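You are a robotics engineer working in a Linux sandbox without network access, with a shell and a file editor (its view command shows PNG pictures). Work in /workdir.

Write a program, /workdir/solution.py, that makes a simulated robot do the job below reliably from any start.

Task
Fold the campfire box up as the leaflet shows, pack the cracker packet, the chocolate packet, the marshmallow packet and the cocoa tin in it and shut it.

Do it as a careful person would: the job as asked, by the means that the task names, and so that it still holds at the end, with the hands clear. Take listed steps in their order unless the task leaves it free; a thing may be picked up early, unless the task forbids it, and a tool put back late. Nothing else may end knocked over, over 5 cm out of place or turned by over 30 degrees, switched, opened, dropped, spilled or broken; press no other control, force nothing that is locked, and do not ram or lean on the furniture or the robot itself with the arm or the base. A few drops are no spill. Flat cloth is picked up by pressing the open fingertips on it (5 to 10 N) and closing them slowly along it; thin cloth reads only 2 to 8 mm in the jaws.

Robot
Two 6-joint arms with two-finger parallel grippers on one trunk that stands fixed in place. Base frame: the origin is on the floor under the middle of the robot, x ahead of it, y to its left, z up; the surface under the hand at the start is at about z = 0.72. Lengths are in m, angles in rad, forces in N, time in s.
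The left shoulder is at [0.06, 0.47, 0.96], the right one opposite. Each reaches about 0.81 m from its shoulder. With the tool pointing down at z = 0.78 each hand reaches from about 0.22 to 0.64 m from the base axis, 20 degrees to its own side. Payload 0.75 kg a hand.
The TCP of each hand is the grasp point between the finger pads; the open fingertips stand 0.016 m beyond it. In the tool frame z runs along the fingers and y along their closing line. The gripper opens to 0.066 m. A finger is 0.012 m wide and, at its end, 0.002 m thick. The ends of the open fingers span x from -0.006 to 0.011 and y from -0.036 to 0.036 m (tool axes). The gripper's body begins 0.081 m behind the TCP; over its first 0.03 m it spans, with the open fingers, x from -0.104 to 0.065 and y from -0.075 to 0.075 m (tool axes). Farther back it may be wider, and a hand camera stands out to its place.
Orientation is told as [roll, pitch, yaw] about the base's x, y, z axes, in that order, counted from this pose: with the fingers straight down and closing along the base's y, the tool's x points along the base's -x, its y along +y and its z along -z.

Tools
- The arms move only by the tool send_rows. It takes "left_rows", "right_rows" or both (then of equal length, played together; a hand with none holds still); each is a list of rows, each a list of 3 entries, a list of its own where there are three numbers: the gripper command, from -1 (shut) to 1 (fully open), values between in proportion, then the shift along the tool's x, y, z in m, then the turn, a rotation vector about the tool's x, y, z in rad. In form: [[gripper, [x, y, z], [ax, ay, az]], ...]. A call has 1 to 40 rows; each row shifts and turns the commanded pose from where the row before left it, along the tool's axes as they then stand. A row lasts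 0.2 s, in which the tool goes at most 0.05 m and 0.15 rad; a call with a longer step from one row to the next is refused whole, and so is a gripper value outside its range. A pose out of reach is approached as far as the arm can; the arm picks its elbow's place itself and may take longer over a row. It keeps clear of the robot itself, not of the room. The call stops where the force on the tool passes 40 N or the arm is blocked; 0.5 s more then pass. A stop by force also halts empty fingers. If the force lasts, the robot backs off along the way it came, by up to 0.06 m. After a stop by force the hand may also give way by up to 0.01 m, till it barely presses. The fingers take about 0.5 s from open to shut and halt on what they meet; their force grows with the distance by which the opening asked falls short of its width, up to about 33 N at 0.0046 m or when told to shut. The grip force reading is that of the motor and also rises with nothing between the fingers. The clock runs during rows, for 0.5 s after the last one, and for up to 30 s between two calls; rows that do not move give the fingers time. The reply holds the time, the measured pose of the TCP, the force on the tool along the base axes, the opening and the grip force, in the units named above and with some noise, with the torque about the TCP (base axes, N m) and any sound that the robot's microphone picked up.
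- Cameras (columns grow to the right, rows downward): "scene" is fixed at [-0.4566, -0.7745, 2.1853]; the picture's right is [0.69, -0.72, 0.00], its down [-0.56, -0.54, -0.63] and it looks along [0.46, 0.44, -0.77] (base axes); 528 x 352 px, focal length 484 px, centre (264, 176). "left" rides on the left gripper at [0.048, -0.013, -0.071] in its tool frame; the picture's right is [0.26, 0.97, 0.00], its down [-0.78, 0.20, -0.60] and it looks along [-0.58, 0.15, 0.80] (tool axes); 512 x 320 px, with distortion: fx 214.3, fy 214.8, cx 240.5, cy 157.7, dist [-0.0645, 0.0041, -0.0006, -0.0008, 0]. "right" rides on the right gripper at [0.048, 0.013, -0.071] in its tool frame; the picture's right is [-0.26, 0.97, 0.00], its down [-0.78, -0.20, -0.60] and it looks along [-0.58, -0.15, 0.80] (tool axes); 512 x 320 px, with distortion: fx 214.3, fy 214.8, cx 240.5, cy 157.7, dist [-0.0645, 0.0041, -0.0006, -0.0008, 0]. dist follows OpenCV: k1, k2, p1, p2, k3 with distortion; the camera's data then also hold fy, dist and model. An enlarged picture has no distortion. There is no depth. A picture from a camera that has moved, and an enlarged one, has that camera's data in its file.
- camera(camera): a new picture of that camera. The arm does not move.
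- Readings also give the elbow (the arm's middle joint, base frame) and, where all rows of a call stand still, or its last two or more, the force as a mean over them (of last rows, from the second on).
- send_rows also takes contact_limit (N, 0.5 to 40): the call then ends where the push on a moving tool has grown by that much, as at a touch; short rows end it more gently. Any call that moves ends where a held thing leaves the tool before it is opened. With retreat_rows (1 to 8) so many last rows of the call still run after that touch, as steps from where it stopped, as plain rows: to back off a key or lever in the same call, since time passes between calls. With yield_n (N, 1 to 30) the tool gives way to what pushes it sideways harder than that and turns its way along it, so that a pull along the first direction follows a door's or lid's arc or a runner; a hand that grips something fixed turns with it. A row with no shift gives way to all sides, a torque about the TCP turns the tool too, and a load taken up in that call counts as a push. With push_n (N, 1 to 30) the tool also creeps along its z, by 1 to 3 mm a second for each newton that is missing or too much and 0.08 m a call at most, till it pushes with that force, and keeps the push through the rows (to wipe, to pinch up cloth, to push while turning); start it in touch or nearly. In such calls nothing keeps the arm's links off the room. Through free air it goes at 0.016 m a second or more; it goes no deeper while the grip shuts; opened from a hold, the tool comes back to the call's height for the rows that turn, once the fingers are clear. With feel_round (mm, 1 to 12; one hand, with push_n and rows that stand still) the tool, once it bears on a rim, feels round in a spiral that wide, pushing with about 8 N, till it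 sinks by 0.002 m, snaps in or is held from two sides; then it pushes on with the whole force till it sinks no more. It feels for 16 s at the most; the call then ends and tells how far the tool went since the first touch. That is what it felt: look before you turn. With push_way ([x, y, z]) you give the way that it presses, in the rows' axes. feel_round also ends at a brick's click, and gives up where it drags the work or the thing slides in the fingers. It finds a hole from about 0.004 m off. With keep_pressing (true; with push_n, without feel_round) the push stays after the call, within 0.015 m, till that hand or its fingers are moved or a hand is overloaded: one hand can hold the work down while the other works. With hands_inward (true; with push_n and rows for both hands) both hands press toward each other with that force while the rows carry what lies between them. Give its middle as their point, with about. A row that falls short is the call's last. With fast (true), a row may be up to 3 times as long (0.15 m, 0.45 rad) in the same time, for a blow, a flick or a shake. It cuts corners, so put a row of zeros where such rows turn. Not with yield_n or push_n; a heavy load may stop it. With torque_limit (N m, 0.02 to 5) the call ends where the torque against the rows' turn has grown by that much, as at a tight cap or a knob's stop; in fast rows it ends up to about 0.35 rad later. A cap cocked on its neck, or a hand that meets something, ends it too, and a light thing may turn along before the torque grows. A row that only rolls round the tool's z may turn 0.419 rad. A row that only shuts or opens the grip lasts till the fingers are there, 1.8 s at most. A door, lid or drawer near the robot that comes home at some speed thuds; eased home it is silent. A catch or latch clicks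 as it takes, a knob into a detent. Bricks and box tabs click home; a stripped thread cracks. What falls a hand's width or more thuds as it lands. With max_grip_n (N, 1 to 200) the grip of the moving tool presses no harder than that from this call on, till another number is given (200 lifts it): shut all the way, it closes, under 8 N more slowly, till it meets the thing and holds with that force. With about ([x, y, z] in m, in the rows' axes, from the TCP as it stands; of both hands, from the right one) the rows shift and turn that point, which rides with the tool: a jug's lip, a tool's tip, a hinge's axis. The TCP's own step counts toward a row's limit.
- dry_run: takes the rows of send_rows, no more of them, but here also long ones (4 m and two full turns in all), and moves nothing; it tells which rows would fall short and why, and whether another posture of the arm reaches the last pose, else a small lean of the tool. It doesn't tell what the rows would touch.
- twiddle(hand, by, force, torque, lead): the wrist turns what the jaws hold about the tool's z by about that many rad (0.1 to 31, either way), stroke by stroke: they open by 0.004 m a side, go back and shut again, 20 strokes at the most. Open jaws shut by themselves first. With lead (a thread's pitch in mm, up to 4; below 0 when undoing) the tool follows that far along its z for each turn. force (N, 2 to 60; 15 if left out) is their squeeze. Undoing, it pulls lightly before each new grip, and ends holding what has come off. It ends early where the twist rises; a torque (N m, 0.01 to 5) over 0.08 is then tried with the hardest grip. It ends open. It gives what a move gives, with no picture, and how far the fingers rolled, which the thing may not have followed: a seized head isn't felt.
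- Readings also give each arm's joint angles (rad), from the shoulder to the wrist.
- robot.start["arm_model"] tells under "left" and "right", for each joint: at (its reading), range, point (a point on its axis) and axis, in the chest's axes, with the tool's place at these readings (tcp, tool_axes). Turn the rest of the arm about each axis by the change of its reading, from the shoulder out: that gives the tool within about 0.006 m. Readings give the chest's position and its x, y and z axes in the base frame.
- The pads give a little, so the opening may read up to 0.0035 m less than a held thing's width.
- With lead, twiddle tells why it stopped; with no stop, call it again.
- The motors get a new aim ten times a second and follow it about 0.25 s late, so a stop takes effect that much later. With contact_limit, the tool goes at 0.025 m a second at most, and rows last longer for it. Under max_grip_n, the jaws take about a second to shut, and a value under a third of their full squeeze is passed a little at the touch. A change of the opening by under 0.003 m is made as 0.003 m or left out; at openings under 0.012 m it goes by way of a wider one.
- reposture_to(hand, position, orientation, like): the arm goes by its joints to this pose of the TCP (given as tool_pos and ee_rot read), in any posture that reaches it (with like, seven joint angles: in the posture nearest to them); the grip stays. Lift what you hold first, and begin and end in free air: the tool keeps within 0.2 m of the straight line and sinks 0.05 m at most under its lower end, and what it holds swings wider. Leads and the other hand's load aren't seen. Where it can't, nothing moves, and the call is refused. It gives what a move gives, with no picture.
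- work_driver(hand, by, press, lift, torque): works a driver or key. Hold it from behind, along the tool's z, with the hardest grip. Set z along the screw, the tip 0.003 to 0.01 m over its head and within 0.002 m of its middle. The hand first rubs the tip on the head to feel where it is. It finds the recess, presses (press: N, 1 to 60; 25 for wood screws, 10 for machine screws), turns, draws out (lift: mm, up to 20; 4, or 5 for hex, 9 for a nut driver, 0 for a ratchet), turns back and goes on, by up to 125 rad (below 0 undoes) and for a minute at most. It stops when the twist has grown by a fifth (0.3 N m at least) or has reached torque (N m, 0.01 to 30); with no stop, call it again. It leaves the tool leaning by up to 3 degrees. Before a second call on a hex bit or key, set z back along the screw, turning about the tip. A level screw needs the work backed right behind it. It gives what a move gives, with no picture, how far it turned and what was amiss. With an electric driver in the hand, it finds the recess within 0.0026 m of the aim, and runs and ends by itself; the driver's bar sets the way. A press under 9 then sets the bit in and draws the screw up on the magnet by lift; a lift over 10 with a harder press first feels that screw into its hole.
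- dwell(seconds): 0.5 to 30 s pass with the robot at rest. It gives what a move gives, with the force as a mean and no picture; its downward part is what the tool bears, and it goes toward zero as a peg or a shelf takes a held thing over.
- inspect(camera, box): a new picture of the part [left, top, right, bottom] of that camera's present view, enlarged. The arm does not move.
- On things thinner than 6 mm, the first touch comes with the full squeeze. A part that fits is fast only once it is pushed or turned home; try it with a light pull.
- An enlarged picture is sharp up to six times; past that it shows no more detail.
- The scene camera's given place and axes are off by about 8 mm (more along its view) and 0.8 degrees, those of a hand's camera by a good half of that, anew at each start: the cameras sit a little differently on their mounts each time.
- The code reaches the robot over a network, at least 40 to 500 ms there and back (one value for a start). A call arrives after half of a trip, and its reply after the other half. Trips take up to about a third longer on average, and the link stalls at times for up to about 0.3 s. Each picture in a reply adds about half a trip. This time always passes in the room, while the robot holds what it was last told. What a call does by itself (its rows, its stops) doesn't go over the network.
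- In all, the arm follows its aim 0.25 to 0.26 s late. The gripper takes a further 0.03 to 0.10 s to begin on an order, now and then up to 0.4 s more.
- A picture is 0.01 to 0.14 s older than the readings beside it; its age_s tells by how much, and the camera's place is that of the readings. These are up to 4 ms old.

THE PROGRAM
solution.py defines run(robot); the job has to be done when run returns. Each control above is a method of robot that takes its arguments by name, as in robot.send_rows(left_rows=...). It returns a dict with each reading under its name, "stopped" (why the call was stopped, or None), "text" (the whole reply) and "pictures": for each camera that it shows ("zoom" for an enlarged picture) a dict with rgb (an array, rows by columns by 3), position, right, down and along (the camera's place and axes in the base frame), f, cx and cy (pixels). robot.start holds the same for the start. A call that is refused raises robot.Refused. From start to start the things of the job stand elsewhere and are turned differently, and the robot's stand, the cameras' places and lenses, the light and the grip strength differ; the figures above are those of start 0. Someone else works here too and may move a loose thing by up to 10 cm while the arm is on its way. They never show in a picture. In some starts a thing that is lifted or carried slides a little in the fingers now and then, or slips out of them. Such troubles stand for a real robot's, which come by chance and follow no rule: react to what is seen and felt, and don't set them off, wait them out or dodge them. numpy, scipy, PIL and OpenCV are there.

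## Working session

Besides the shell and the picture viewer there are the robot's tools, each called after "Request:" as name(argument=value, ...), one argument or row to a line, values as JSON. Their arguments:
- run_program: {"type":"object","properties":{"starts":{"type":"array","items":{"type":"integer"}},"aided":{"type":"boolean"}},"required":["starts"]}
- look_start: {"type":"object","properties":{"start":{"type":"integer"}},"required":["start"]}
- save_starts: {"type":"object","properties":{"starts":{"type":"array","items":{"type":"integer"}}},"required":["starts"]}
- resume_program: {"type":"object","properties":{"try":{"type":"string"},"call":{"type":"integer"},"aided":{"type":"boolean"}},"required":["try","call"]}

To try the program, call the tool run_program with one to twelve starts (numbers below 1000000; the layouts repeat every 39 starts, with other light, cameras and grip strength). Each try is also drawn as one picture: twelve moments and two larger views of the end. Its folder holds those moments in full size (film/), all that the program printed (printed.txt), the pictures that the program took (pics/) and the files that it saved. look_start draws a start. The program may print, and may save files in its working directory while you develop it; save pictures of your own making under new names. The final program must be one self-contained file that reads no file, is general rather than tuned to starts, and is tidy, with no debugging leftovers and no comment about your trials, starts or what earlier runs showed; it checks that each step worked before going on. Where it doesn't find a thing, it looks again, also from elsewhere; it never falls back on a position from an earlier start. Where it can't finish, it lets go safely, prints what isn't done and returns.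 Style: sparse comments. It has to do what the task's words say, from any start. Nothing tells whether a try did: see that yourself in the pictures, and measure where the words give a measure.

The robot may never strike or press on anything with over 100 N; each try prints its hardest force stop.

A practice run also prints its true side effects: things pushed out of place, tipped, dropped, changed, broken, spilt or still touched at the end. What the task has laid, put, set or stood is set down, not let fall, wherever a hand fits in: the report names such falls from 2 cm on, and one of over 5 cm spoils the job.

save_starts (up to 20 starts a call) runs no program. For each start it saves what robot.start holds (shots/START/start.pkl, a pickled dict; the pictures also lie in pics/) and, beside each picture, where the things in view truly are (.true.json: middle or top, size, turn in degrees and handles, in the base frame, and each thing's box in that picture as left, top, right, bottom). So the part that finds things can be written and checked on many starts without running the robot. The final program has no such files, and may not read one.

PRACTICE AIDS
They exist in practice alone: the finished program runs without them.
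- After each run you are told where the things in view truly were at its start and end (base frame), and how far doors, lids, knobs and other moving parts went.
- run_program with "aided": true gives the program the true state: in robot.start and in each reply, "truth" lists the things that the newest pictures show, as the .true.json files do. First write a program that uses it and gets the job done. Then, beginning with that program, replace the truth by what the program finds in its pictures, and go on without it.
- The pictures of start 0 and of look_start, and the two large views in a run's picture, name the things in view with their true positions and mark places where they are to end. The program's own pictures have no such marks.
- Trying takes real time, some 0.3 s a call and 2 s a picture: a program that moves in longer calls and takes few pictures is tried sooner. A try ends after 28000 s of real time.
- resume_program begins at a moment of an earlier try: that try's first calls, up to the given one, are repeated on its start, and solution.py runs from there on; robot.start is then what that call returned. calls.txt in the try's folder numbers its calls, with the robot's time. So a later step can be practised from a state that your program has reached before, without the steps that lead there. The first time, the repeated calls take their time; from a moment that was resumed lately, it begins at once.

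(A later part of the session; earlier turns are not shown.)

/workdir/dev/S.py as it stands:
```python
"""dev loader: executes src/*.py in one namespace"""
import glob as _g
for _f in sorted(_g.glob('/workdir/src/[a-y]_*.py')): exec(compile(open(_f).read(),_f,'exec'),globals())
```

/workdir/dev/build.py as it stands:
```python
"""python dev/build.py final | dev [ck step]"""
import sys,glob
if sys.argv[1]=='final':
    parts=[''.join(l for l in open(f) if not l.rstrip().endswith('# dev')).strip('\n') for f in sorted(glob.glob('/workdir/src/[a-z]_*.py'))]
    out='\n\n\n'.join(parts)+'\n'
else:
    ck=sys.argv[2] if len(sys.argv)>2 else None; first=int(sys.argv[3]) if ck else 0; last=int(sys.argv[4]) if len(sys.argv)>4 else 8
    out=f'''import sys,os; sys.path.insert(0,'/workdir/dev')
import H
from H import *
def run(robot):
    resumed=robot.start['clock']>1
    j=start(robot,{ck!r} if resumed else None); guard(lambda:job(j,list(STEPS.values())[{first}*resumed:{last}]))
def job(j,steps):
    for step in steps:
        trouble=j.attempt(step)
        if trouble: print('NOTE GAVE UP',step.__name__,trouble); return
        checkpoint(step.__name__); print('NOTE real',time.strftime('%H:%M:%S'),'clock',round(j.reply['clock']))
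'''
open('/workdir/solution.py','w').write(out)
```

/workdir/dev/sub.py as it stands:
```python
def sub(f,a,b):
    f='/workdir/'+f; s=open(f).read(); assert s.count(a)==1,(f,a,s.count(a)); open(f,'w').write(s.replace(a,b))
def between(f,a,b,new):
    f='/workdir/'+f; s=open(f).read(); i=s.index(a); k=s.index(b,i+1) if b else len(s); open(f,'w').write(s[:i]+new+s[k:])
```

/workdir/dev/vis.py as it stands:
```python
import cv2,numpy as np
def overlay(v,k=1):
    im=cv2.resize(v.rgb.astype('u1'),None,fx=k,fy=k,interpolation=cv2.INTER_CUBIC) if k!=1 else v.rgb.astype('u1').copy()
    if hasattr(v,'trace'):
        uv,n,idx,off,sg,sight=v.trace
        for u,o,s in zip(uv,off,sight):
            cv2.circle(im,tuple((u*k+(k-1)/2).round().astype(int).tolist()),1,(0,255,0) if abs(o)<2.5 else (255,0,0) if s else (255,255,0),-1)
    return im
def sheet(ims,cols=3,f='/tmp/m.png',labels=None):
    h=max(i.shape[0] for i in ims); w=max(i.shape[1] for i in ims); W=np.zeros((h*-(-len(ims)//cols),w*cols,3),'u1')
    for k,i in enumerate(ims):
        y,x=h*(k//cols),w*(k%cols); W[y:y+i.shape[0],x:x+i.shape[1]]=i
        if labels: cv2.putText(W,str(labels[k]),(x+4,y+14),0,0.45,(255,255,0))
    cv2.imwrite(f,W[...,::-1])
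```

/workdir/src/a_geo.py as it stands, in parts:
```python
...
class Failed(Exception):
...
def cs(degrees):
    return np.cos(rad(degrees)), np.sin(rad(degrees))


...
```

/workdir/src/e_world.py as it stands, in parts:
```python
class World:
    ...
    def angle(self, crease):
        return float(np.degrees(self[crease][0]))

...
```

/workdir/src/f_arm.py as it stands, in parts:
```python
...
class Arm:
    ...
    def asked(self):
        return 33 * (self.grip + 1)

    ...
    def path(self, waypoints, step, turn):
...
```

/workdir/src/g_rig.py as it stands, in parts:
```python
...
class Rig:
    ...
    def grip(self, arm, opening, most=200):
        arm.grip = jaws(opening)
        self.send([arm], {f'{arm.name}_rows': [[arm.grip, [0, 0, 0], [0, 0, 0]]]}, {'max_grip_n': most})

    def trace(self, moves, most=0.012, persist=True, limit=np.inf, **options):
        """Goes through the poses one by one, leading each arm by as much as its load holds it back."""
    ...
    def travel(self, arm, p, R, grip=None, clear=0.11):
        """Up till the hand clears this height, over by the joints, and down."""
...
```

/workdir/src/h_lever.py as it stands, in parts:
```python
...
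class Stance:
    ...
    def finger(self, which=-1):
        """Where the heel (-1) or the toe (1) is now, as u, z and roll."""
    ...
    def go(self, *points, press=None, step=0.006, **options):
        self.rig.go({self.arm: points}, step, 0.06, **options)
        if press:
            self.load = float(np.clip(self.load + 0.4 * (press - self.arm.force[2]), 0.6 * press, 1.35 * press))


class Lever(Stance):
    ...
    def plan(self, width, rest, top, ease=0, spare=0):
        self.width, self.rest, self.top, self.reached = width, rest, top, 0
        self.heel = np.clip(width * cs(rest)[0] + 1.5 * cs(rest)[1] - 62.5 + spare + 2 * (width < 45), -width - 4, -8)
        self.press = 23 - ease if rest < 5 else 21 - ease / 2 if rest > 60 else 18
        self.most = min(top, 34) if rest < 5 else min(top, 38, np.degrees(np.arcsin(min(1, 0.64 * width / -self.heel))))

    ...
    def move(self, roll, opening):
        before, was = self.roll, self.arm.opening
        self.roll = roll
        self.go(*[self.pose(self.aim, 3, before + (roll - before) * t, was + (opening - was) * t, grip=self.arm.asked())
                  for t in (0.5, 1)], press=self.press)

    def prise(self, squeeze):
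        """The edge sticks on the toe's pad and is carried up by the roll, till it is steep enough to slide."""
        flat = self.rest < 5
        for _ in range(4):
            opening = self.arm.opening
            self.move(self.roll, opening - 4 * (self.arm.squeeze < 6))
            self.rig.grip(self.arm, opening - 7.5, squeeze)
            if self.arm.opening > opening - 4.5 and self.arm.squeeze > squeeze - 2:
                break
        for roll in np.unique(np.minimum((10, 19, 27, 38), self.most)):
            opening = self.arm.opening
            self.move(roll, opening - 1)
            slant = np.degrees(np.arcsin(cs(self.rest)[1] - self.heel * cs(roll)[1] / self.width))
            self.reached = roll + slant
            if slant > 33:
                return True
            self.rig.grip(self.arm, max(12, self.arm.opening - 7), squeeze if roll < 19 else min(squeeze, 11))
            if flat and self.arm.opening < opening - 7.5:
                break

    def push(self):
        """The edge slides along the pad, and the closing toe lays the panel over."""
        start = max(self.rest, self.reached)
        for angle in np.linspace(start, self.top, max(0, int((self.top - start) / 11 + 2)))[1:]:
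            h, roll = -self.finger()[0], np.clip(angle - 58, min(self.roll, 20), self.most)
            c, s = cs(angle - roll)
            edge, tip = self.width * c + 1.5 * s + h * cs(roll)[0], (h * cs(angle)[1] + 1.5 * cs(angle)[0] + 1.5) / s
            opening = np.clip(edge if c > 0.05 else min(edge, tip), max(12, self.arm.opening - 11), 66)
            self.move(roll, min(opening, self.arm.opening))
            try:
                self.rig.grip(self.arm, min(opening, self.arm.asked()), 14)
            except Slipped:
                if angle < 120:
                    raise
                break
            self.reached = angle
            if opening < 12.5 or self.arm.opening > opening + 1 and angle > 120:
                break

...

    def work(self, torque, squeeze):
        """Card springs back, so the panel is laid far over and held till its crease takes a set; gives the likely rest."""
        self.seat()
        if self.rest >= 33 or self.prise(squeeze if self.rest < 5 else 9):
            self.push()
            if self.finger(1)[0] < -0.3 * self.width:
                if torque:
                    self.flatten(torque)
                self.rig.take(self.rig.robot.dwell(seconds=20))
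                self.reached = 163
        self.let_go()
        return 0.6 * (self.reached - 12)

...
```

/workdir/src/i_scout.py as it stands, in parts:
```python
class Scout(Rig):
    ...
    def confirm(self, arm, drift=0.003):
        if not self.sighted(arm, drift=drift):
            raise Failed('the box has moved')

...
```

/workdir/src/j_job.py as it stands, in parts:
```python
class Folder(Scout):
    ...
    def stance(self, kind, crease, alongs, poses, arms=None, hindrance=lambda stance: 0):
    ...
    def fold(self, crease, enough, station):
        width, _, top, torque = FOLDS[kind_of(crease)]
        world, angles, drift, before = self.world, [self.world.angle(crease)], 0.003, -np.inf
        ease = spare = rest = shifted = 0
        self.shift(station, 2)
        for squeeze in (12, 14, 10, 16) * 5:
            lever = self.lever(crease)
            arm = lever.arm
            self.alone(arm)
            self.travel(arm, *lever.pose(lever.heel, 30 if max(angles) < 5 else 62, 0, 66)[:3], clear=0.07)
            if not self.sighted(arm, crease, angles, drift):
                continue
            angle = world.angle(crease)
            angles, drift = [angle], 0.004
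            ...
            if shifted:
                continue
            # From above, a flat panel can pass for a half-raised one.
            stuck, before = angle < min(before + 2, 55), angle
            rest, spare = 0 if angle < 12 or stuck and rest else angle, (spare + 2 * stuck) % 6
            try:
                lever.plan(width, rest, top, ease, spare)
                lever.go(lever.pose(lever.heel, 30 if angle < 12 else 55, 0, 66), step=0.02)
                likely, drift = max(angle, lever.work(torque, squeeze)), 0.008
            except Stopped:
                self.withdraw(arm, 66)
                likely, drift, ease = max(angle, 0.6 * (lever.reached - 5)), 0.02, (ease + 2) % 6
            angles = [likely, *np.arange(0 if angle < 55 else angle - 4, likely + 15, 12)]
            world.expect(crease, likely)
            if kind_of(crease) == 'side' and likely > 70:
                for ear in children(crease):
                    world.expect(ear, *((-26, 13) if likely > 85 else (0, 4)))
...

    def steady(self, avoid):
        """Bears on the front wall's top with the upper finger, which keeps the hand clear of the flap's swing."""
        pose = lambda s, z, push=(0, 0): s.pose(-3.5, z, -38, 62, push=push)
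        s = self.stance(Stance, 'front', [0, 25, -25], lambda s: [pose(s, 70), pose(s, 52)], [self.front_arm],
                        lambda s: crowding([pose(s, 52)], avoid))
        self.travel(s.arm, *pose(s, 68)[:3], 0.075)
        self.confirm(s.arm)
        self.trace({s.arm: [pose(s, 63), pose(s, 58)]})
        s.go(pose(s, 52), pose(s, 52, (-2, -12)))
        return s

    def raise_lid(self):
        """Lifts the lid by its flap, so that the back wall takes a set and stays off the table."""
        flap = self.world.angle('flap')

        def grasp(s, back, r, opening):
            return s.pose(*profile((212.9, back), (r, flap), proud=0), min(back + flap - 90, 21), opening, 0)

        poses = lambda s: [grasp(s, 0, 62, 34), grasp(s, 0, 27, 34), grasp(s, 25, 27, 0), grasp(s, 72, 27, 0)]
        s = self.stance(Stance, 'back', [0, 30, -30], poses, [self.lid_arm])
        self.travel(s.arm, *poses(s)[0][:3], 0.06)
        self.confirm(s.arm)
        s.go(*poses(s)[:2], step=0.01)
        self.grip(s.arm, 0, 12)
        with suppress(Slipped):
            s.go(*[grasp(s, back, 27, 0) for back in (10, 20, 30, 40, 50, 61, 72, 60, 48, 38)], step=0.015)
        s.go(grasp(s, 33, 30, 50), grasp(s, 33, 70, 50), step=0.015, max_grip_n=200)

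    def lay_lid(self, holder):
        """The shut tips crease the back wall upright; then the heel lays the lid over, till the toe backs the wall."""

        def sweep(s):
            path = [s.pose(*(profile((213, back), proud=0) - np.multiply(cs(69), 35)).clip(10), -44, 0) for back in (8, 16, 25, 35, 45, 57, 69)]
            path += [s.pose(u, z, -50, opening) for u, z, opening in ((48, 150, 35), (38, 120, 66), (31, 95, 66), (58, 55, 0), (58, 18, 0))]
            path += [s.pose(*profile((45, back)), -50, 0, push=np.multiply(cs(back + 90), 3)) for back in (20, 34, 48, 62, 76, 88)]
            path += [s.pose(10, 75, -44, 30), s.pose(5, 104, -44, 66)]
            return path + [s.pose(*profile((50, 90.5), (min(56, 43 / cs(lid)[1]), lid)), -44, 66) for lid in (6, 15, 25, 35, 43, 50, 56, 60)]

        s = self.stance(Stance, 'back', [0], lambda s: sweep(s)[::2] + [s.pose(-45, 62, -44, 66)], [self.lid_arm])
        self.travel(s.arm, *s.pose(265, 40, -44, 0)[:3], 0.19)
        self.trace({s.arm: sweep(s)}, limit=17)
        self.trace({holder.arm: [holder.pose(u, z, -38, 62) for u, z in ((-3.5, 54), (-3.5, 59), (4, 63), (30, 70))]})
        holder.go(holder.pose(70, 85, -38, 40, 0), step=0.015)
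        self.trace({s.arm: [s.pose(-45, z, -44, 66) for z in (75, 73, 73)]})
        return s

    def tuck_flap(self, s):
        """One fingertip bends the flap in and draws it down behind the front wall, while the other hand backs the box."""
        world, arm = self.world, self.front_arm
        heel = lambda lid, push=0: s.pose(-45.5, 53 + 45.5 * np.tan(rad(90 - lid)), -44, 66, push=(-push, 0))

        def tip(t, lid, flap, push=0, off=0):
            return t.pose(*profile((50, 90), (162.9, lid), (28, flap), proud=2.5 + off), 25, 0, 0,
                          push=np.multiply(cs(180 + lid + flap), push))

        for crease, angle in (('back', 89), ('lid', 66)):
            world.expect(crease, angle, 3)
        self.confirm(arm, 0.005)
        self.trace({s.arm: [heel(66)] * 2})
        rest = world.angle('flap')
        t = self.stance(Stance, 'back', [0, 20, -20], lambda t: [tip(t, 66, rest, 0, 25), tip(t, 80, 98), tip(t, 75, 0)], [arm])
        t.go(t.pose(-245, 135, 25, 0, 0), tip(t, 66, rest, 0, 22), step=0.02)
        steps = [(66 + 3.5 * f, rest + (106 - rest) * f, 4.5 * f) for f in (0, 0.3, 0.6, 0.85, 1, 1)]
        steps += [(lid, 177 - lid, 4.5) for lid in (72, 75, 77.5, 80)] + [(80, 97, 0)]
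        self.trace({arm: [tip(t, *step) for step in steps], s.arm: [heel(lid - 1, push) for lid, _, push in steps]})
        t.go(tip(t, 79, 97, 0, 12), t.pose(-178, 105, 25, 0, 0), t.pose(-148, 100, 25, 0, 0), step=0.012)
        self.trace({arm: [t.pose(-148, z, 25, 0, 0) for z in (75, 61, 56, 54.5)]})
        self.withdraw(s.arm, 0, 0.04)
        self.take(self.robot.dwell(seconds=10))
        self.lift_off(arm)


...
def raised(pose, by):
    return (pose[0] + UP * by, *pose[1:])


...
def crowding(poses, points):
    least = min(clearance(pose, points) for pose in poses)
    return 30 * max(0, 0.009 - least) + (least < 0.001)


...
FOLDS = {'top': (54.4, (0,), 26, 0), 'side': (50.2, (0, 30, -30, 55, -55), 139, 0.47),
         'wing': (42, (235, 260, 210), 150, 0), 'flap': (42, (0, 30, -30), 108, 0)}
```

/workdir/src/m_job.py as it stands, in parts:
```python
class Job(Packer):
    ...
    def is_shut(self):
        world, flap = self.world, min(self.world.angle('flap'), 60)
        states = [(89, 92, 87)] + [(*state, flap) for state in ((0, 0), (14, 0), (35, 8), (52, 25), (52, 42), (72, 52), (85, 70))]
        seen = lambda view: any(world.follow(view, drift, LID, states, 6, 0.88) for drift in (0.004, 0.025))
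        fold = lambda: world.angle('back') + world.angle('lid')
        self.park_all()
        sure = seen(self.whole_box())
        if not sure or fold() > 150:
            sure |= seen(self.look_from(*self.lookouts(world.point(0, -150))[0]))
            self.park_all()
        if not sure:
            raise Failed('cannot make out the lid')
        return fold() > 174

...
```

View /workdir/runs/093_start403/film.png

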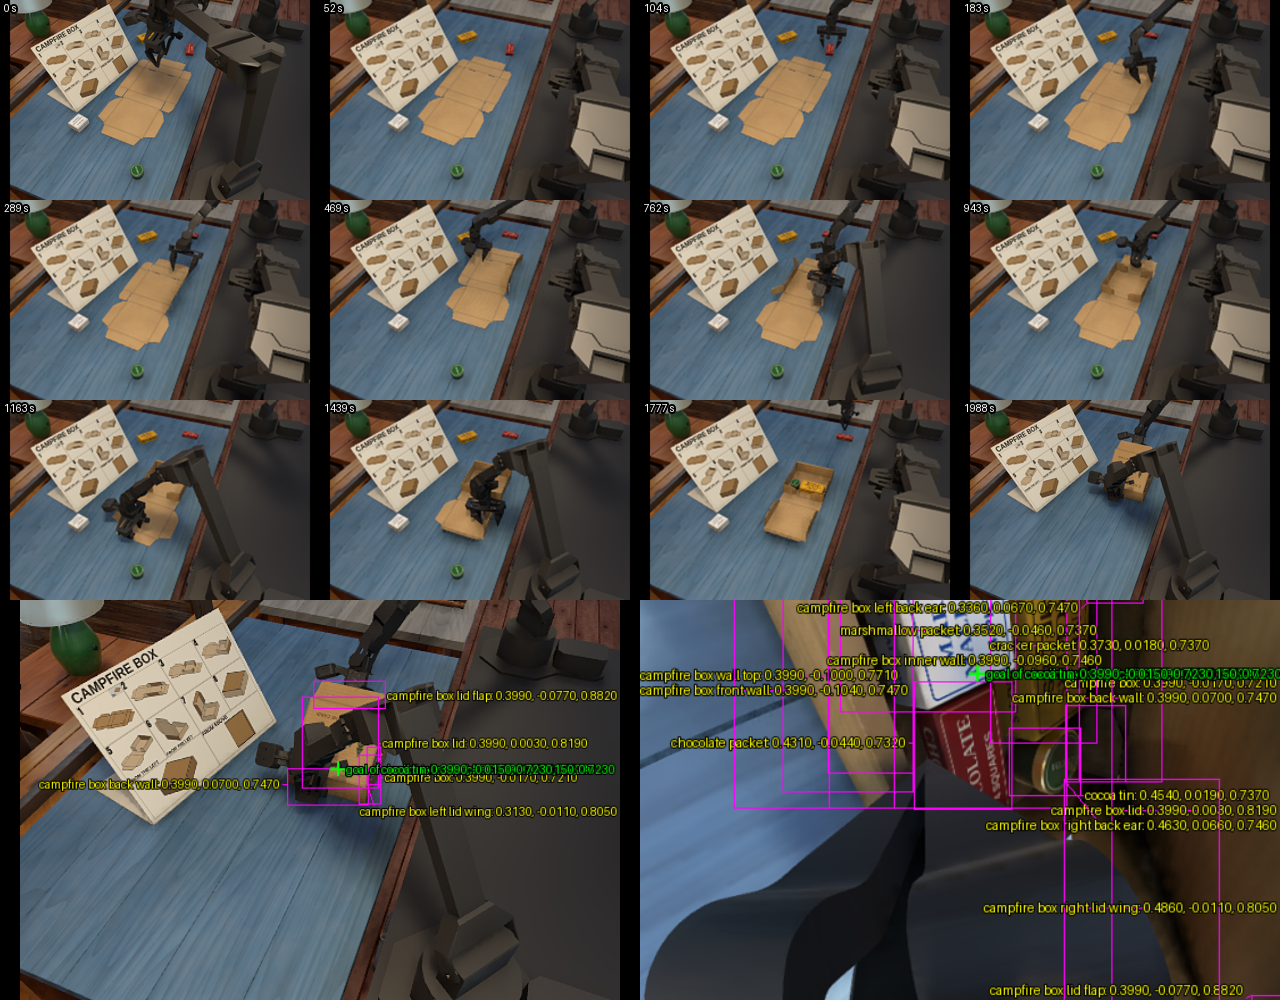

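```bash
cd /workdir; for s in 396 405; do grep -h EXP runs/095_start$s/printed.txt runs/095_start$s/out.txt 2>/dev/null | sort -u -s -k2,8 | grep -E "\{'S': (12|17)\}|lower|'inward': 4|lean" | sed -E "s/^.*EXP //; s/a0 [0-9.-]+ //; s/'//g" | cut -c1-175; done; python dev/flat.py | cut -c1-260 | head -20
```

```text
-1 {S: 12, inward: 4} heel -19.6 toe 40.0 dz 2.5 rise 0.2 S10 Fz28 | 2.9(S10,23,h-19.4) 6.1(S10,21,h-19.6) 8.6(S10,23,h-19.5) 12.5(S10,22,h-19.8)
-1 {S: 12, lean: -4} heel -17.2 toe 41.2 dz 2.0 rise 0.4 S10 Fz25 | 3.8(S10,21,h-17.0) 6.6(S10,23,h-16.9) 9.3(S9,21,h-17.0) 12.2(S10,23,h-17.2)
-1 {S: 12, lean: 4} heel -17.4 toe 41.9 dz 1.6 rise 0.6 S10 Fz24 | 2.9(S9,25,h-17.5) 5.7(S10,23,h-17.5) 8.6(S10,24,h-17.5) 11.8(S10,24,h-17.7)
-1 {S: 12, lower: 0.8} heel -17.6 toe 41.2 dz 2.5 rise -0.6 S13 Fz24 | 3.1(S12,22,h-17.5) 5.8(S12,22,h-17.5) 8.8(S12,24,h-17.6) 12.2(S11,23,h-17.9)
-1 {S: 12} heel -17.6 toe 41.3 dz 2.3 rise 0.5 S10 Fz21 | 3.5(S10,22,h-17.7) 6.5(S10,25,h-17.7) 9.3(S10,26,h-17.8) 12.5(S10,26,h-17.9)
-1 {S: 12} heel -17.7 toe 41.2 dz 1.6 rise 0.3 S10 Fz24 | 2.8(S9,21,h-17.7) 5.3(S10,25,h-17.8) 8.1(S10,24,h-17.8) 0.0(S1,20,h-16.9)
-1 {S: 17} heel -17.5 toe 41.3 dz 1.7 rise 0.6 S15 Fz27 | 3.0(S15,22,h-17.5) 6.0(S15,24,h-17.4) 8.7(S17,25,h-17.4) 11.8(S16,22,h-17.5)
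1 {S: 12, inward: 4} Failed(no pose within reach)
1 {S: 12, lean: -4} Failed(no pose within reach)
1 {S: 12, lean: 4} Failed(no pose within reach)
1 {S: 12, lower: 0.8} Failed(no pose within reach)
1 {S: 12} Failed(no pose within reach)
1 {S: 17} Failed(no pose within reach)
-1 {S: 12, inward: 4} heel -17.9 toe 41.8 dz 3.9 rise 0.7 S10 Fz24 | 10.8(S10,20,h-18.1) 13.7(S10,21,h-18.0) 16.2(S10,22,h-17.9) 19.9(S13,22,h-18.0)
-1 {S: 12, lean: -4} heel -18.8 toe 41.5 dz 4.0 rise 0.4 S10 Fz26 | 10.9(S10,21,h-18.5) 13.7(S10,22,h-18.7) 17.1(S10,24,h-18.6) 20.6(S9,24,h-19.0)
-1 {S: 12, lean: 4} heel -19.2 toe 39.5 dz 3.8 rise 0.8 S10 Fz23 | 11.6(S10,24,h-19.2) 14.3(S10,23,h-19.1) 17.1(S10,21,h-19.2) 20.4(S10,23,h-19.2)
-1 {S: 12, lower: 0.8} heel -18.6 toe 40.2 dz 4.8 rise -0.4 S10 Fz24 | 8.6(S10,21,h-18.7) 11.2(S10,23,h-18.6) 14.2(S10,23,h-19.0) 17.6(S10,21,h-18.8)
-1 {S: 12} heel -18.7 toe 40.5 dz 3.8 rise 0.4 S9 Fz26 | 5.4(S10,22,h-18.6) 8.2(S10,22,h-19.0) 11.1(S10,21,h-18.9) 14.7(S10,21,h-19.0)
-1 {S: 12} heel -19.1 toe 39.9 dz 2.1 rise 0.9 S10 Fz24 | 10.2(S9,21,h-19.1) 13.1(S10,24,h-19.2) 15.9(S9,21,h-19.3) 19.6(S9,24,h-19.1)
-1 {S: 17} heel -18.6 toe 41.4 dz 4.1 rise 0.4 S16 Fz24 | 6.1(S15,23,h-18.8) 9.2(S17,22,h-18.8) 11.8(S15,27,h-18.6) 14.9(S15,21,h-18.9)
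1 {S: 12, inward: 4} heel -18.9 toe 40.4 dz 2.3 rise -0.0 S10 Fz20 | 1.9(S10,22,h-19.1) 4.7(S10,24,h-18.8) 7.5(S10,24,h-18.9) 11.0(S10,23,h-18.9)
1 {S: 12, lean: -4} heel -17.3 toe 41.6 dz 2.0 rise 0.1 S10 Fz24 | 2.5(S10,23,h-17.2) 5.1(S10,23,h-17.4) 7.9(S10,24,h-17.6) 11.5(S9,21,h-17.5)
1 {S: 12, lean: 4} heel -17.4 toe 41.2 dz 2.0 rise 0.7 S10 Fz23 | 2.8(S10,23,h-17.6) 5.6(S10,23,h-17.6) 7.9(S10,23,h-17.6) 11.5(S10,22,h-17.6)
1 {S: 12, lower: 0.8} heel -12.2 toe 41.4 dz 2.5 rise 0.0 S12 Fz21 | 3.5(S12,20,h-12.2) 5.7(S12,21,h-12.4) 8.4(S11,21,h-12.3) 11.5(S10,22,h-12.2)
1 {S: 12} heel -17.7 toe 41.5 dz 2.1 rise 0.2 S10 Fz24 | 2.0(S10,24,h-17.8) 5.1(S10,21,h-17.9) 8.3(S9,22,h-17.9) 11.6(S10,23,h-18.3)
1 {S: 12} heel -16.3 toe 40.9 dz 1.5 rise 0.9 S9 Fz22 | 1.9(S9,23,h-16.3) 5.0(S10,26,h-16.2) 7.7(S10,24,h-16.2) 11.1(S10,22,h-16.4)
1 {S: 17} heel -17.1 toe 40.9 dz 1.7 rise 0.7 S16 Fz22 | 2.3(S16,23,h-17.1) 5.1(S16,23,h-17.2) 7.8(S16,24,h-17.2) 11.3(S14,24,h-17.4)
make_room 234 0.47
   heel [-14:-12) 23/34 [-12:-10) 61/138 [-10:-8) 21/41 [-8:0) 4/21
   toe u [43:48) 4/15 [48:49) 33/53 [49:50) 60/140 [50:51) 10/24 [51:52) 2/2
   toe z [-2:0.3) 22/30 [0.3:0.6) 26/57 [0.6:0.9) 31/66 [0.9:1.3) 25/64 [1.3:2) 5/17
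   dz [1:1.8) 10/35 [1.8:2.2) 34/84 [2.2:2.6) 45/88 [2.6:3) 15/20 [3:6) 5/7
   S [6:10) 4/6 [10:12) 36/57 [12:14) 45/95 [14:16) 13/43 [16:18) 10/29 [18:30) 1/4
   Fz [18:21) 5/7 [21:23) 41/76 [23:25) 51/111 [25:40) 12/40
   Fu [0:3) 2/4 [3:6) 10/17 [6:9) 30/47 [9:12) 25/80 [12:30) 42/86
   {'81:27': [1, 1, 39, 1, 15, 43], '81:3': [22, 1, 14, 41], '81:38': [1, 2, 14, 1, 12, 1, 12, 39], '81:7': [14, 40, 23, 0], '82:1': [43, 0, 0, 42], '82:15': [1, 1, 0, 1, 1, 1, 1, 0, 1, 0, 26, 1, 1, 1, 42], '82:20': [0, 0, 13, 42, 41], '82:3': [1, 13, 11, 42, 
lock_front 318 0.45
   heel [-30:-20) 15/18 [-20:-17) 85/131 [-17:-14) 38/117 [-14:-12) 3/34 [-12:-10) 1/18
   toe u [0:38) 0/10 [38:40) 4/11 [40:41) 40/72 [41:42) 87/170 [42:43) 11/48 [43:48) 0/3 [48:49) 0/2 [50:51) 0/1 [51:52) 0/1
   toe z [-2:0.3) 9/17 [0.3:0.6) 44/56 [0.6:0.9) 53/103 [0.9:1.3) 34/101 [1.3:2) 2/40 [2:5) 0/1
   dz [1:1.8) 18/102 [1.8:2.2) 55/115 [2.2:2.6) 55/75 [2.6:3) 13/17 [3:6) 1/9
   S [0:6) 0/2 [6:10) 6/39 [10:12) 43/84 [12:14) 67/124 [14:16) 11/27 [16:18) 14/39 [18:30) 1/3
   Fz [18:21) 9/10 [21:23) 35/75 [23:25) 67/147 [25:40) 31/86
   Fu [-20:0) 0/4 [0:3) 4/44 [3:6) 19/99 [6:9) 29/46 [9:12) 35/49 [12:30) 55/76
   {'83:0': [41, 1, 0, 40, 0, 0, 0, 48], '83:2': [50, 1, 0, 48, 0, 15, 28], '83:23': [49, 17, 51, 0, 0, 16, 48, 0], '90:28': [48, 1, 0, 0, 0, 16, 0, 0, 1, 28], '94:396': [41, 0, 0, 0, 0, 0, 0, 0, 0, 0, 1, 0, 0, 0, 0, 0, 0, 0, 1, 0, 0, 0, 0, 0, 1, 1, 0, 1, 2, 0
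```

```bash
cd /workdir; cat > /tmp/e.py <<'E'
import sys; sys.path.insert(0,'dev')
from sub import *
H='src/h_lever.py'; J='src/j_job.py'
sub(H,"""        self.width, self.rest, self.top, self.reached = width, rest, top, 0
        self.heel = np.clip(width * cs(rest)[0] + 1.5 * cs(rest)[1] - 62.5 + spare + 2 * (width < 45), -width - 4, -8)""",
"""        self.width, self.rest, self.top, self.reached, self.inward = width, rest, top, 0, 0
        self.heel = np.clip(width * cs(rest)[0] + 1.5 * cs(rest)[1] - 62.5 + max(spare, 2 * (width < 45)), -width - 4, -8)""")
sub(H,"""        self.go(*[self.pose(self.aim, 3, before + (roll - before) * t, was + (opening - was) * t, grip=self.arm.asked())
                  for t in (0.5, 1)], press=self.press)""",
"""        self.go(*[self.pose(self.aim, 3, before + (roll - before) * t, was + (opening - was) * t, -1, self.arm.asked(), (-self.inward, 0))
                  for t in (0.5, 1)], press=self.press)""")
between(H,"    def prise(self, squeeze):","        for roll in np.unique",
'''    def prise(self, squeeze=9, dip=0, inward=0):
        """The edge sticks on the toe's pad and is carried up by the roll, till it is steep enough to slide.

        Once the toe touches the edge, it dips by so many degrees to get under it, and the hand pushes inward by so many newtons."""
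        flat = self.rest < 5
        for _ in range(5):
            opening, force = self.arm.opening, 6 if dip else squeeze
            self.move(self.roll, opening - 4 * (self.arm.squeeze < 3))
            self.rig.grip(self.arm, opening - 7.5, force)
            if self.arm.opening > opening - 4.5 and self.arm.squeeze > force - 3:
                if not dip:
                    break
                self.roll, dip = self.roll - dip, 0
        self.inward = inward
''')
sub(H,"""        start = max(self.rest, self.reached)
""","""        start, self.inward = max(self.rest, self.reached), 0
""")
sub(H,"def work(self, torque, squeeze):","def work(self, torque, knack):")
sub(H,"self.prise(squeeze if self.rest < 5 else 9)","self.prise(*knack * (self.rest < 5))")
sub(J,"for squeeze in (12, 14, 10, 16) * 5:","for knack in KNACKS * 4:")
sub(J,"lever.work(torque, squeeze)","lever.work(torque, knack)")
sub(J,"'flap': (42, (0, 30, -30), 108, 0)}","""'flap': (42, (0, 30, -30), 114, 0)}
KNACKS = (12, 0.5, 0), (16, 0, 0), (12, 0.8, 0), (12, 0, 3.5), (16, 0.5, 0)""")
between(J,"    def steady(self, avoid):","    def raise_lid(self):",
'''    def steady(self, avoid):
        """Bears on the front wall's top from outside, clear of the lid's swing."""
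        pose = lambda s, u, z, push=(0, 0): s.pose(u, z, -38, 0, 0, push=push)
        s = self.stance(Stance, 'front', [0, 25, -25], lambda s: [pose(s, -1.3, 70), pose(s, -1.3, 52)], [self.front_arm],
                        lambda s: crowding([pose(s, -1.3, 52)], avoid))
        self.travel(s.arm, *pose(s, -1.3, 68)[:3], 0.075)
        for u in (-1.3, -4.5, 1.5):
            self.confirm(s.arm)
            self.trace({s.arm: [pose(s, u, 63), pose(s, u, 58)]})
            s.go(pose(s, u, 52), pose(s, u, 52, (-2, -12)))
            u, z, _ = s.finger(0)
            if z > 49:
                return s
            s.go(pose(s, u, z), pose(s, u + 16, z + 20), pose(s, u + 8, 68))
        raise Failed('cannot hold the box down')

''')
sub(J,"""        self.trace({holder.arm: [holder.pose(u, z, -38, 62) for u, z in ((-3.5, 54), (-3.5, 59), (4, 63), (30, 70))]})
""","""        u = holder.finger(0)[0]
        self.trace({holder.arm: [holder.pose(u + out, z, -38, 0, 0) for out, z in ((1.5, 54), (1.5, 59), (9, 63), (35, 70))]})
""")
E
python /tmp/e.py; sed -n '/def prise/,/def push/p' src/h_lever.py; cat dev/sub.py; cat dev/hold.py; grep -n "prise\|work" dev/H.py dev/build.py
```

```text
    def prise(self, squeeze=9, dip=0, inward=0):
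        """The edge sticks on the toe's pad and is carried up by the roll, till it is steep enough to slide.

        Once the toe touches the edge, it dips by so many degrees to get under it, and the hand pushes inward by so many newtons."""
        flat = self.rest < 5
        for _ in range(5):
            opening, force = self.arm.opening, 6 if dip else squeeze
            self.move(self.roll, opening - 4 * (self.arm.squeeze < 3))
            self.rig.grip(self.arm, opening - 7.5, force)
            if self.arm.opening > opening - 4.5 and self.arm.squeeze > force - 3:
                if not dip:
                    break
                self.roll, dip = self.roll - dip, 0
        self.inward = inward
        for roll in np.unique(np.minimum((10, 19, 27, 38), self.most)):
            opening = self.arm.opening
            self.move(roll, opening - 1)
            slant = np.degrees(np.arcsin(cs(self.rest)[1] - self.heel * cs(roll)[1] / self.width))
            self.reached = roll + slant
            if slant > 33:
                return True
            self.rig.grip(self.arm, max(12, self.arm.opening - 7), squeeze if roll < 19 else min(squeeze, 11))
            if flat and self.arm.opening < opening - 7.5:
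                break

    def push(self):
def sub(f,a,b):
    f='/workdir/'+f; s=open(f).read(); assert s.count(a)==1,(f,a,s.count(a)); open(f,'w').write(s.replace(a,b))
def between(f,a,b,new):
    f='/workdir/'+f; s=open(f).read(); i=s.index(a); k=s.index(b,i+1) if b else len(s); open(f,'w').write(s[:i]+new+s[k:])
"""holder landing and box creep during lay_lid"""
import sys,re,glob,numpy as np
for d in sorted(sum((glob.glob(f'/workdir/runs/{a}*/out.txt') for a in sys.argv[1:]),[])):
    L=open(d).read().split('\n')
    for i,l in enumerate(L):
        m=re.match(r'#(\d+) \d+ steady (\w) A\[(\S+) (\S+) (\S+)\].*F\[(\S+) \S+ (\S+)\].*b\[(\S+) (\S+)',l)
        if not m: continue
        b=lambda s:float(re.search(r'b\[\S+ (\S+)',s)[1]) if 'b[' in s else np.nan
        b0=b(L[i-1]); out='%s #%s u%s z%s roll%s Fz%s db%.0f |'%(d.split('/')[-2][1:].replace('_start',':'),m[1],m[3],m[4],m[5],m[7],b(l)-b0)
        base=b(l); creep=0; last=base; lf=[]
        for k in L[i+1:i+60]:
            if 'VIEW' in k: 
                if 'b[' in k: base=b(k)-(last-base); last=b(k)
                continue
            if 'NOTE' in k: out+=' TROUBLE'; break
            if 'b[' in k: last=b(k)
            f=re.search(r' lf=(-?\d+)',k)
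            if f: lf.append(int(f[1]))
            h=re.match(r'#\d+ \d+ trace (\w)\[(\S+) (\S+) (\S+)\]',k)
            if h: 
                out+=' creep %.0f lid %s lf %s'%(last-base,re.search(r' l=(-?\d+)',k)[1] if ' l=' in k else '?',lf[-1:]); break
        print(out)
dev/H.py:4:sys.path.insert(0,'/workdir/dev')
dev/H.py:79:        N[0],d=pickle.load(open('/workdir/runs/'+ck,'rb')); job.__dict__.update(d); job.robot=Counted(robot); job.reply=robot.start; job.__dict__.setdefault('out',set()); job.__dict__.setdefault('gain',{c:np.ones(3) for c in (None,*HANDS)})
dev/build.py:4:    parts=[''.join(l for l in open(f) if not l.rstrip().endswith('# dev')).strip('\n') for f in sorted(glob.glob('/workdir/src/[a-z]_*.py'))]
dev/build.py:8:    out=f'''import sys,os; sys.path.insert(0,'/workdir/dev')
dev/build.py:20:open('/workdir/solution.py','w').write(out)
```

```bash
cd /workdir; cat dev/H.py; cat dev/build.py
```

```text
"""dev harness: loads src, logs every move and every view to out.txt"""
import sys,os,pickle,inspect,time,re
HIDE=None
sys.path.insert(0,'/workdir/dev')
import S
from S import *
from vis import overlay
J=None
def truth(): return {t['name'].replace('campfire ',''):t for t in J.reply.get('truth',[])}
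def angles():
    return ' '.join(sorted(f"{''.join(w[0] for w in t['name'].split()[2:])}={t['now']:.0f}" for t in J.reply.get('truth',[]) if abs(t.get('now',0))>0.5 and not (HIDE and re.search(HIDE,t['name']))))
def boxtxt():
    b=truth().get('box')
    if not b: return ''
    w=J.world['box']; e=rz(-w[2])[:2,:2]@(np.array(b['centre'][:2])-w[:2])*1000
    return 'b[%.0f %.0f %.0f%s]'%(*e,np.degrees(wrap(rad(b['yaw'])-w[2])),' t%.0f'%b['tilt'] if b['tilt'] else '')
def caller():
    fr=[f for f in inspect.stack(0)[2:] if f.function not in('go','_go','<listcomp>','<lambda>')]
    st=next((f.frame.f_locals[k] for f in fr for k in ('self','s') if isinstance(f.frame.f_locals.get(k),Stance)),None)
    return fr[0].function+(':'+fr[1].function if fr[0].function in('travel','see','measure') else ''),st
N=[0]; TR={}
def notes(): return [l[:110] for l in J.reply['text'].split('\n') if not l.startswith(('left_','right_','left joints','right joints','chest','clock','stops so'))]
def short(c): return c if isinstance(c,str) else ('l' if c[1]<0 else 'r')+''.join(w[0] for w in c[0].split())
def install(job):
    global J
    J=job; sys.stdout=open('out.txt','w',buffering=1); os.makedirs('ov',exist_ok=True)
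    go0,see0,match0=Rig.go,World.choose,World.match
    def _go(self,moves,*a,**k):
        err=None
        try: go0(self,moves,*a,**k)
        except Failed as e: err=e
        name,st=caller(); o='#%d %.0f %s'%(N[0],self.reply['clock'],name); B=rz(self.world['box'][2])
        f=lambda v,d=0:' '.join('%.*f'%(d,x) for x in v)
        for arm in moves:
            if st and st.arm is arm:
                _,out,ax=st.frame(); T=(arm.torque-np.cross(TIP*arm.pose()[1][:,2],arm.force))@ax
                o+=' %s A[%s] B[%s] o%.1f S%.0f F[%.0f %.0f %.0f] T%.2f'%(arm.name[0],f(st.finger(),1),f(st.finger(1)[:2],1),arm.opening,self.reply[arm.name+'_finger_force'],arm.force@out,arm.force@ax,arm.force[2],T)
            else:
                p=arm.pose()[0]; o+=' %s[%s] e[%s] F[%s] o%.0f'%(arm.name[0],f((p-self.world.point(0,0))@B*1000),f((p-arm.pose(arm.aim)[0])@B*1000,1),f(arm.force@B),arm.opening)
        note=[l[:110] for l in self.reply['text'].split('\n') if not l.startswith(('left_','right_','left joints','right joints','chest','clock','stops so'))]
        print(o,angles(),boxtxt(),'ERR %s'%err if err else '',note or '')
        if err: raise err
    def _match(self,view,thing):
        r=match0(self,view,thing); k=r[2]**3/r[3]**2
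        if k>=getattr(view,'bestk',-1): view.bestk=k; view.best=(r[2],r[2]/r[3]); cv2.imwrite('ov/%03d_%s.png'%(view.no,thing.split()[0]),overlay(view)[...,::-1])
        return r
    def report(view,ok,extra=''):
        w=J.world; print('  VIEW %d %s %s n%d %.2f'%(view.no,view.hand or 'scene','ok' if ok else 'BAD',*getattr(view,'best',(0,0))),extra,'|',angles(),boxtxt())
    def _see(self,view,thing='box',*a,**k):
        view.bestk=-1; ok=see0(self,view,thing,*a,**k); t=truth().get(thing)
        if not ok and not os.path.exists('ov/%03d.pkl'%view.no):
            import copy; v=copy.copy(view); v.rgb=v.rgb.round().astype('u1'); pickle.dump((v,self,thing,TR),open('ov/%03d.pkl'%view.no,'wb'))
        report(view,ok,' '.join('%s=%.0f'%(short(c),self.angle(c)) for c in CREASES if abs(self.angle(c))>1.5) if thing=='box' else thing+(' err[%.0f %.0f %.0f]'%(*(self[thing][:2]-t['centre'][:2])*1000,np.degrees(wrap(2*(self[thing][2]-rad(t['yaw'])))/2)) if t else '')); return ok
    grip0=Rig.grip
    def _grip(self,arm,*a,**k):
        err=None
        try: grip0(self,arm,*a,**k)
        except Failed as e: err=e
        name,st=caller()
        print('#%d grip'%N[0],('A[%.1f %.1f] B[%.1f %.1f] '%(*st.finger()[:2],*st.finger(1)[:2]) if st else '')+'o%.1f S%.0f Fz%.0f'%(arm.opening,self.reply[arm.name+'_finger_force'],arm.force[2]),angles(),boxtxt(),'ERR %s'%err if err else '',notes() or '')
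        if err: raise err
    Rig.grip=_grip
    init0=View.__init__
    def _init(self,*a,**k): init0(self,*a,**k); self.no=N[0]
    Rig.go,World.choose,World.match,View.__init__=_go,_see,_match,_init
class Counted:
    def __init__(s,robot): s.r=robot; s.start=robot.start; s.Refused=robot.Refused
    def __getattr__(s,n):
        f=getattr(s.r,n)
        def g(**k):
            N[0]+=1; r=f(**k); TR.update({t['name']:t for t in r.get('truth',[])}); return r
        return g
def checkpoint(name):
    d={k:v for k,v in J.__dict__.items() if k not in('robot','reply')}
    pickle.dump((N[0],d),open('ck_%s.pkl'%name,'wb')); print('CHECKPOINT',name,N[0])
def start(robot,ck=None):
    job=Job.__new__(Job)
    if ck:
        N[0],d=pickle.load(open('/workdir/runs/'+ck,'rb')); job.__dict__.update(d); job.robot=Counted(robot); job.reply=robot.start; job.__dict__.setdefault('out',set()); job.__dict__.setdefault('gain',{c:np.ones(3) for c in (None,*HANDS)})
    else: job.__init__(Counted(robot))
    install(job); return job
def guard(f):
    import traceback
    try: f()
    except Exception: traceback.print_exc(file=sys.stdout)
"""python dev/build.py final | dev [ck step]"""
import sys,glob
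if sys.argv[1]=='final':
    parts=[''.join(l for l in open(f) if not l.rstrip().endswith('# dev')).strip('\n') for f in sorted(glob.glob('/workdir/src/[a-z]_*.py'))]
    out='\n\n\n'.join(parts)+'\n'
else:
    ck=sys.argv[2] if len(sys.argv)>2 else None; first=int(sys.argv[3]) if ck else 0; last=int(sys.argv[4]) if len(sys.argv)>4 else 8
    out=f'''import sys,os; sys.path.insert(0,'/workdir/dev')
import H
from H import *
def run(robot):
    resumed=robot.start['clock']>1
    j=start(robot,{ck!r} if resumed else None); guard(lambda:job(j,list(STEPS.values())[{first}*resumed:{last}]))
def job(j,steps):
    for step in steps:
        trouble=j.attempt(step)
        if trouble: print('NOTE GAVE UP',step.__name__,trouble); return
        checkpoint(step.__name__); print('NOTE real',time.strftime('%H:%M:%S'),'clock',round(j.reply['clock']))
'''
open('/workdir/solution.py','w').write(out)
```

```bash
cd /workdir; cat > /tmp/e.py <<'E'
import sys; sys.path.insert(0,'dev')
from sub import *
H='src/h_lever.py'; J='src/j_job.py'; M='src/m_job.py'
sub(H,"""            opening, force = self.arm.opening, 6 if dip else squeeze
            self.move(self.roll, opening - 4 * (self.arm.squeeze < 3))
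            self.rig.grip(self.arm, opening - 7.5, force)
            if self.arm.opening > opening - 4.5 and self.arm.squeeze > force - 3:""",
"""            opening = self.arm.opening
            self.move(self.roll, opening - 4 * (self.arm.squeeze < 3))
            self.rig.grip(self.arm, opening - 7.5, 6 if dip else squeeze)
            if self.arm.opening > opening - 4.5 and self.arm.squeeze > (3 if dip else squeeze - 2):""")
sub(J,"""        self.trace({s.arm: sweep(s)}, limit=17)
        u = holder.finger(0)[0]
""","""        # A lid that is creased already needs no holder on the last of its way, where the flap passes close to that hand.
        path = sweep(s)
        held = len(path) - 5 * (self.world.angle('lid') > 15)
        self.trace({s.arm: path[:held]}, limit=17)
        u = holder.finger(0)[0]
""")
sub(J,"""        self.trace({s.arm: [s.pose(-45, z, -44, 66) for z in (75, 73, 73)]})
""","""        self.trace({s.arm: path[held:] + [s.pose(-45, z, -44, 66) for z in (75, 73, 73)]})
""")
sub(J,"""        t.go(t.pose(-245, 135, 25, 0, 0), tip(t, 66, rest, 0, 22), step=0.02)
""","""        t.go(*[raised(pose, 0.0004 * max(0, 30 - rest)) for pose in (t.pose(-245, 135, 25, 0, 0), tip(t, 66, rest, 0, 22))], step=0.02)
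""")
sub(M,"""        states = [(89, 92, 87)] + [(*state, flap) for state in ((0, 0), (14, 0), (35, 8), (52, 25), (52, 42), (72, 52), (85, 70))]
""","""        states = [(89, 92, 87), (52, 25, -30), (52, 25, 10), (52, 42, -30), (52, 42, 10)]
        states += [(*state, flap) for state in ((0, 0), (14, 0), (35, 8), (52, 25), (52, 42), (72, 52), (85, 70))]
""")
E
python /tmp/e.py
timeout 560 python dev/fuzz.py "[0,3]" 0.03 2>&1 | tail -12
```

```text
NOTE trouble shut Failed('the lid does not stay shut')
NOTE trouble shut Failed('the lid does not stay shut')
NOTE trouble shut Failed('the lid does not stay shut')
NOTE trouble shut Stopped('x')
0/0 GAVE UP shut Stopped('x') 970 calls
NOTE trouble raise_sides Stopped('x')
NOTE trouble tuck_ears Slipped('x')
NOTE trouble fill Failed('the things do not lie clear of the lid')
3/3  753 calls
```

```bash
cd /workdir; python dev/build.py dev; rm -rf /tmp/src_bak_96; cp -r src /tmp/src_bak_96
```

```text
(no output)
```

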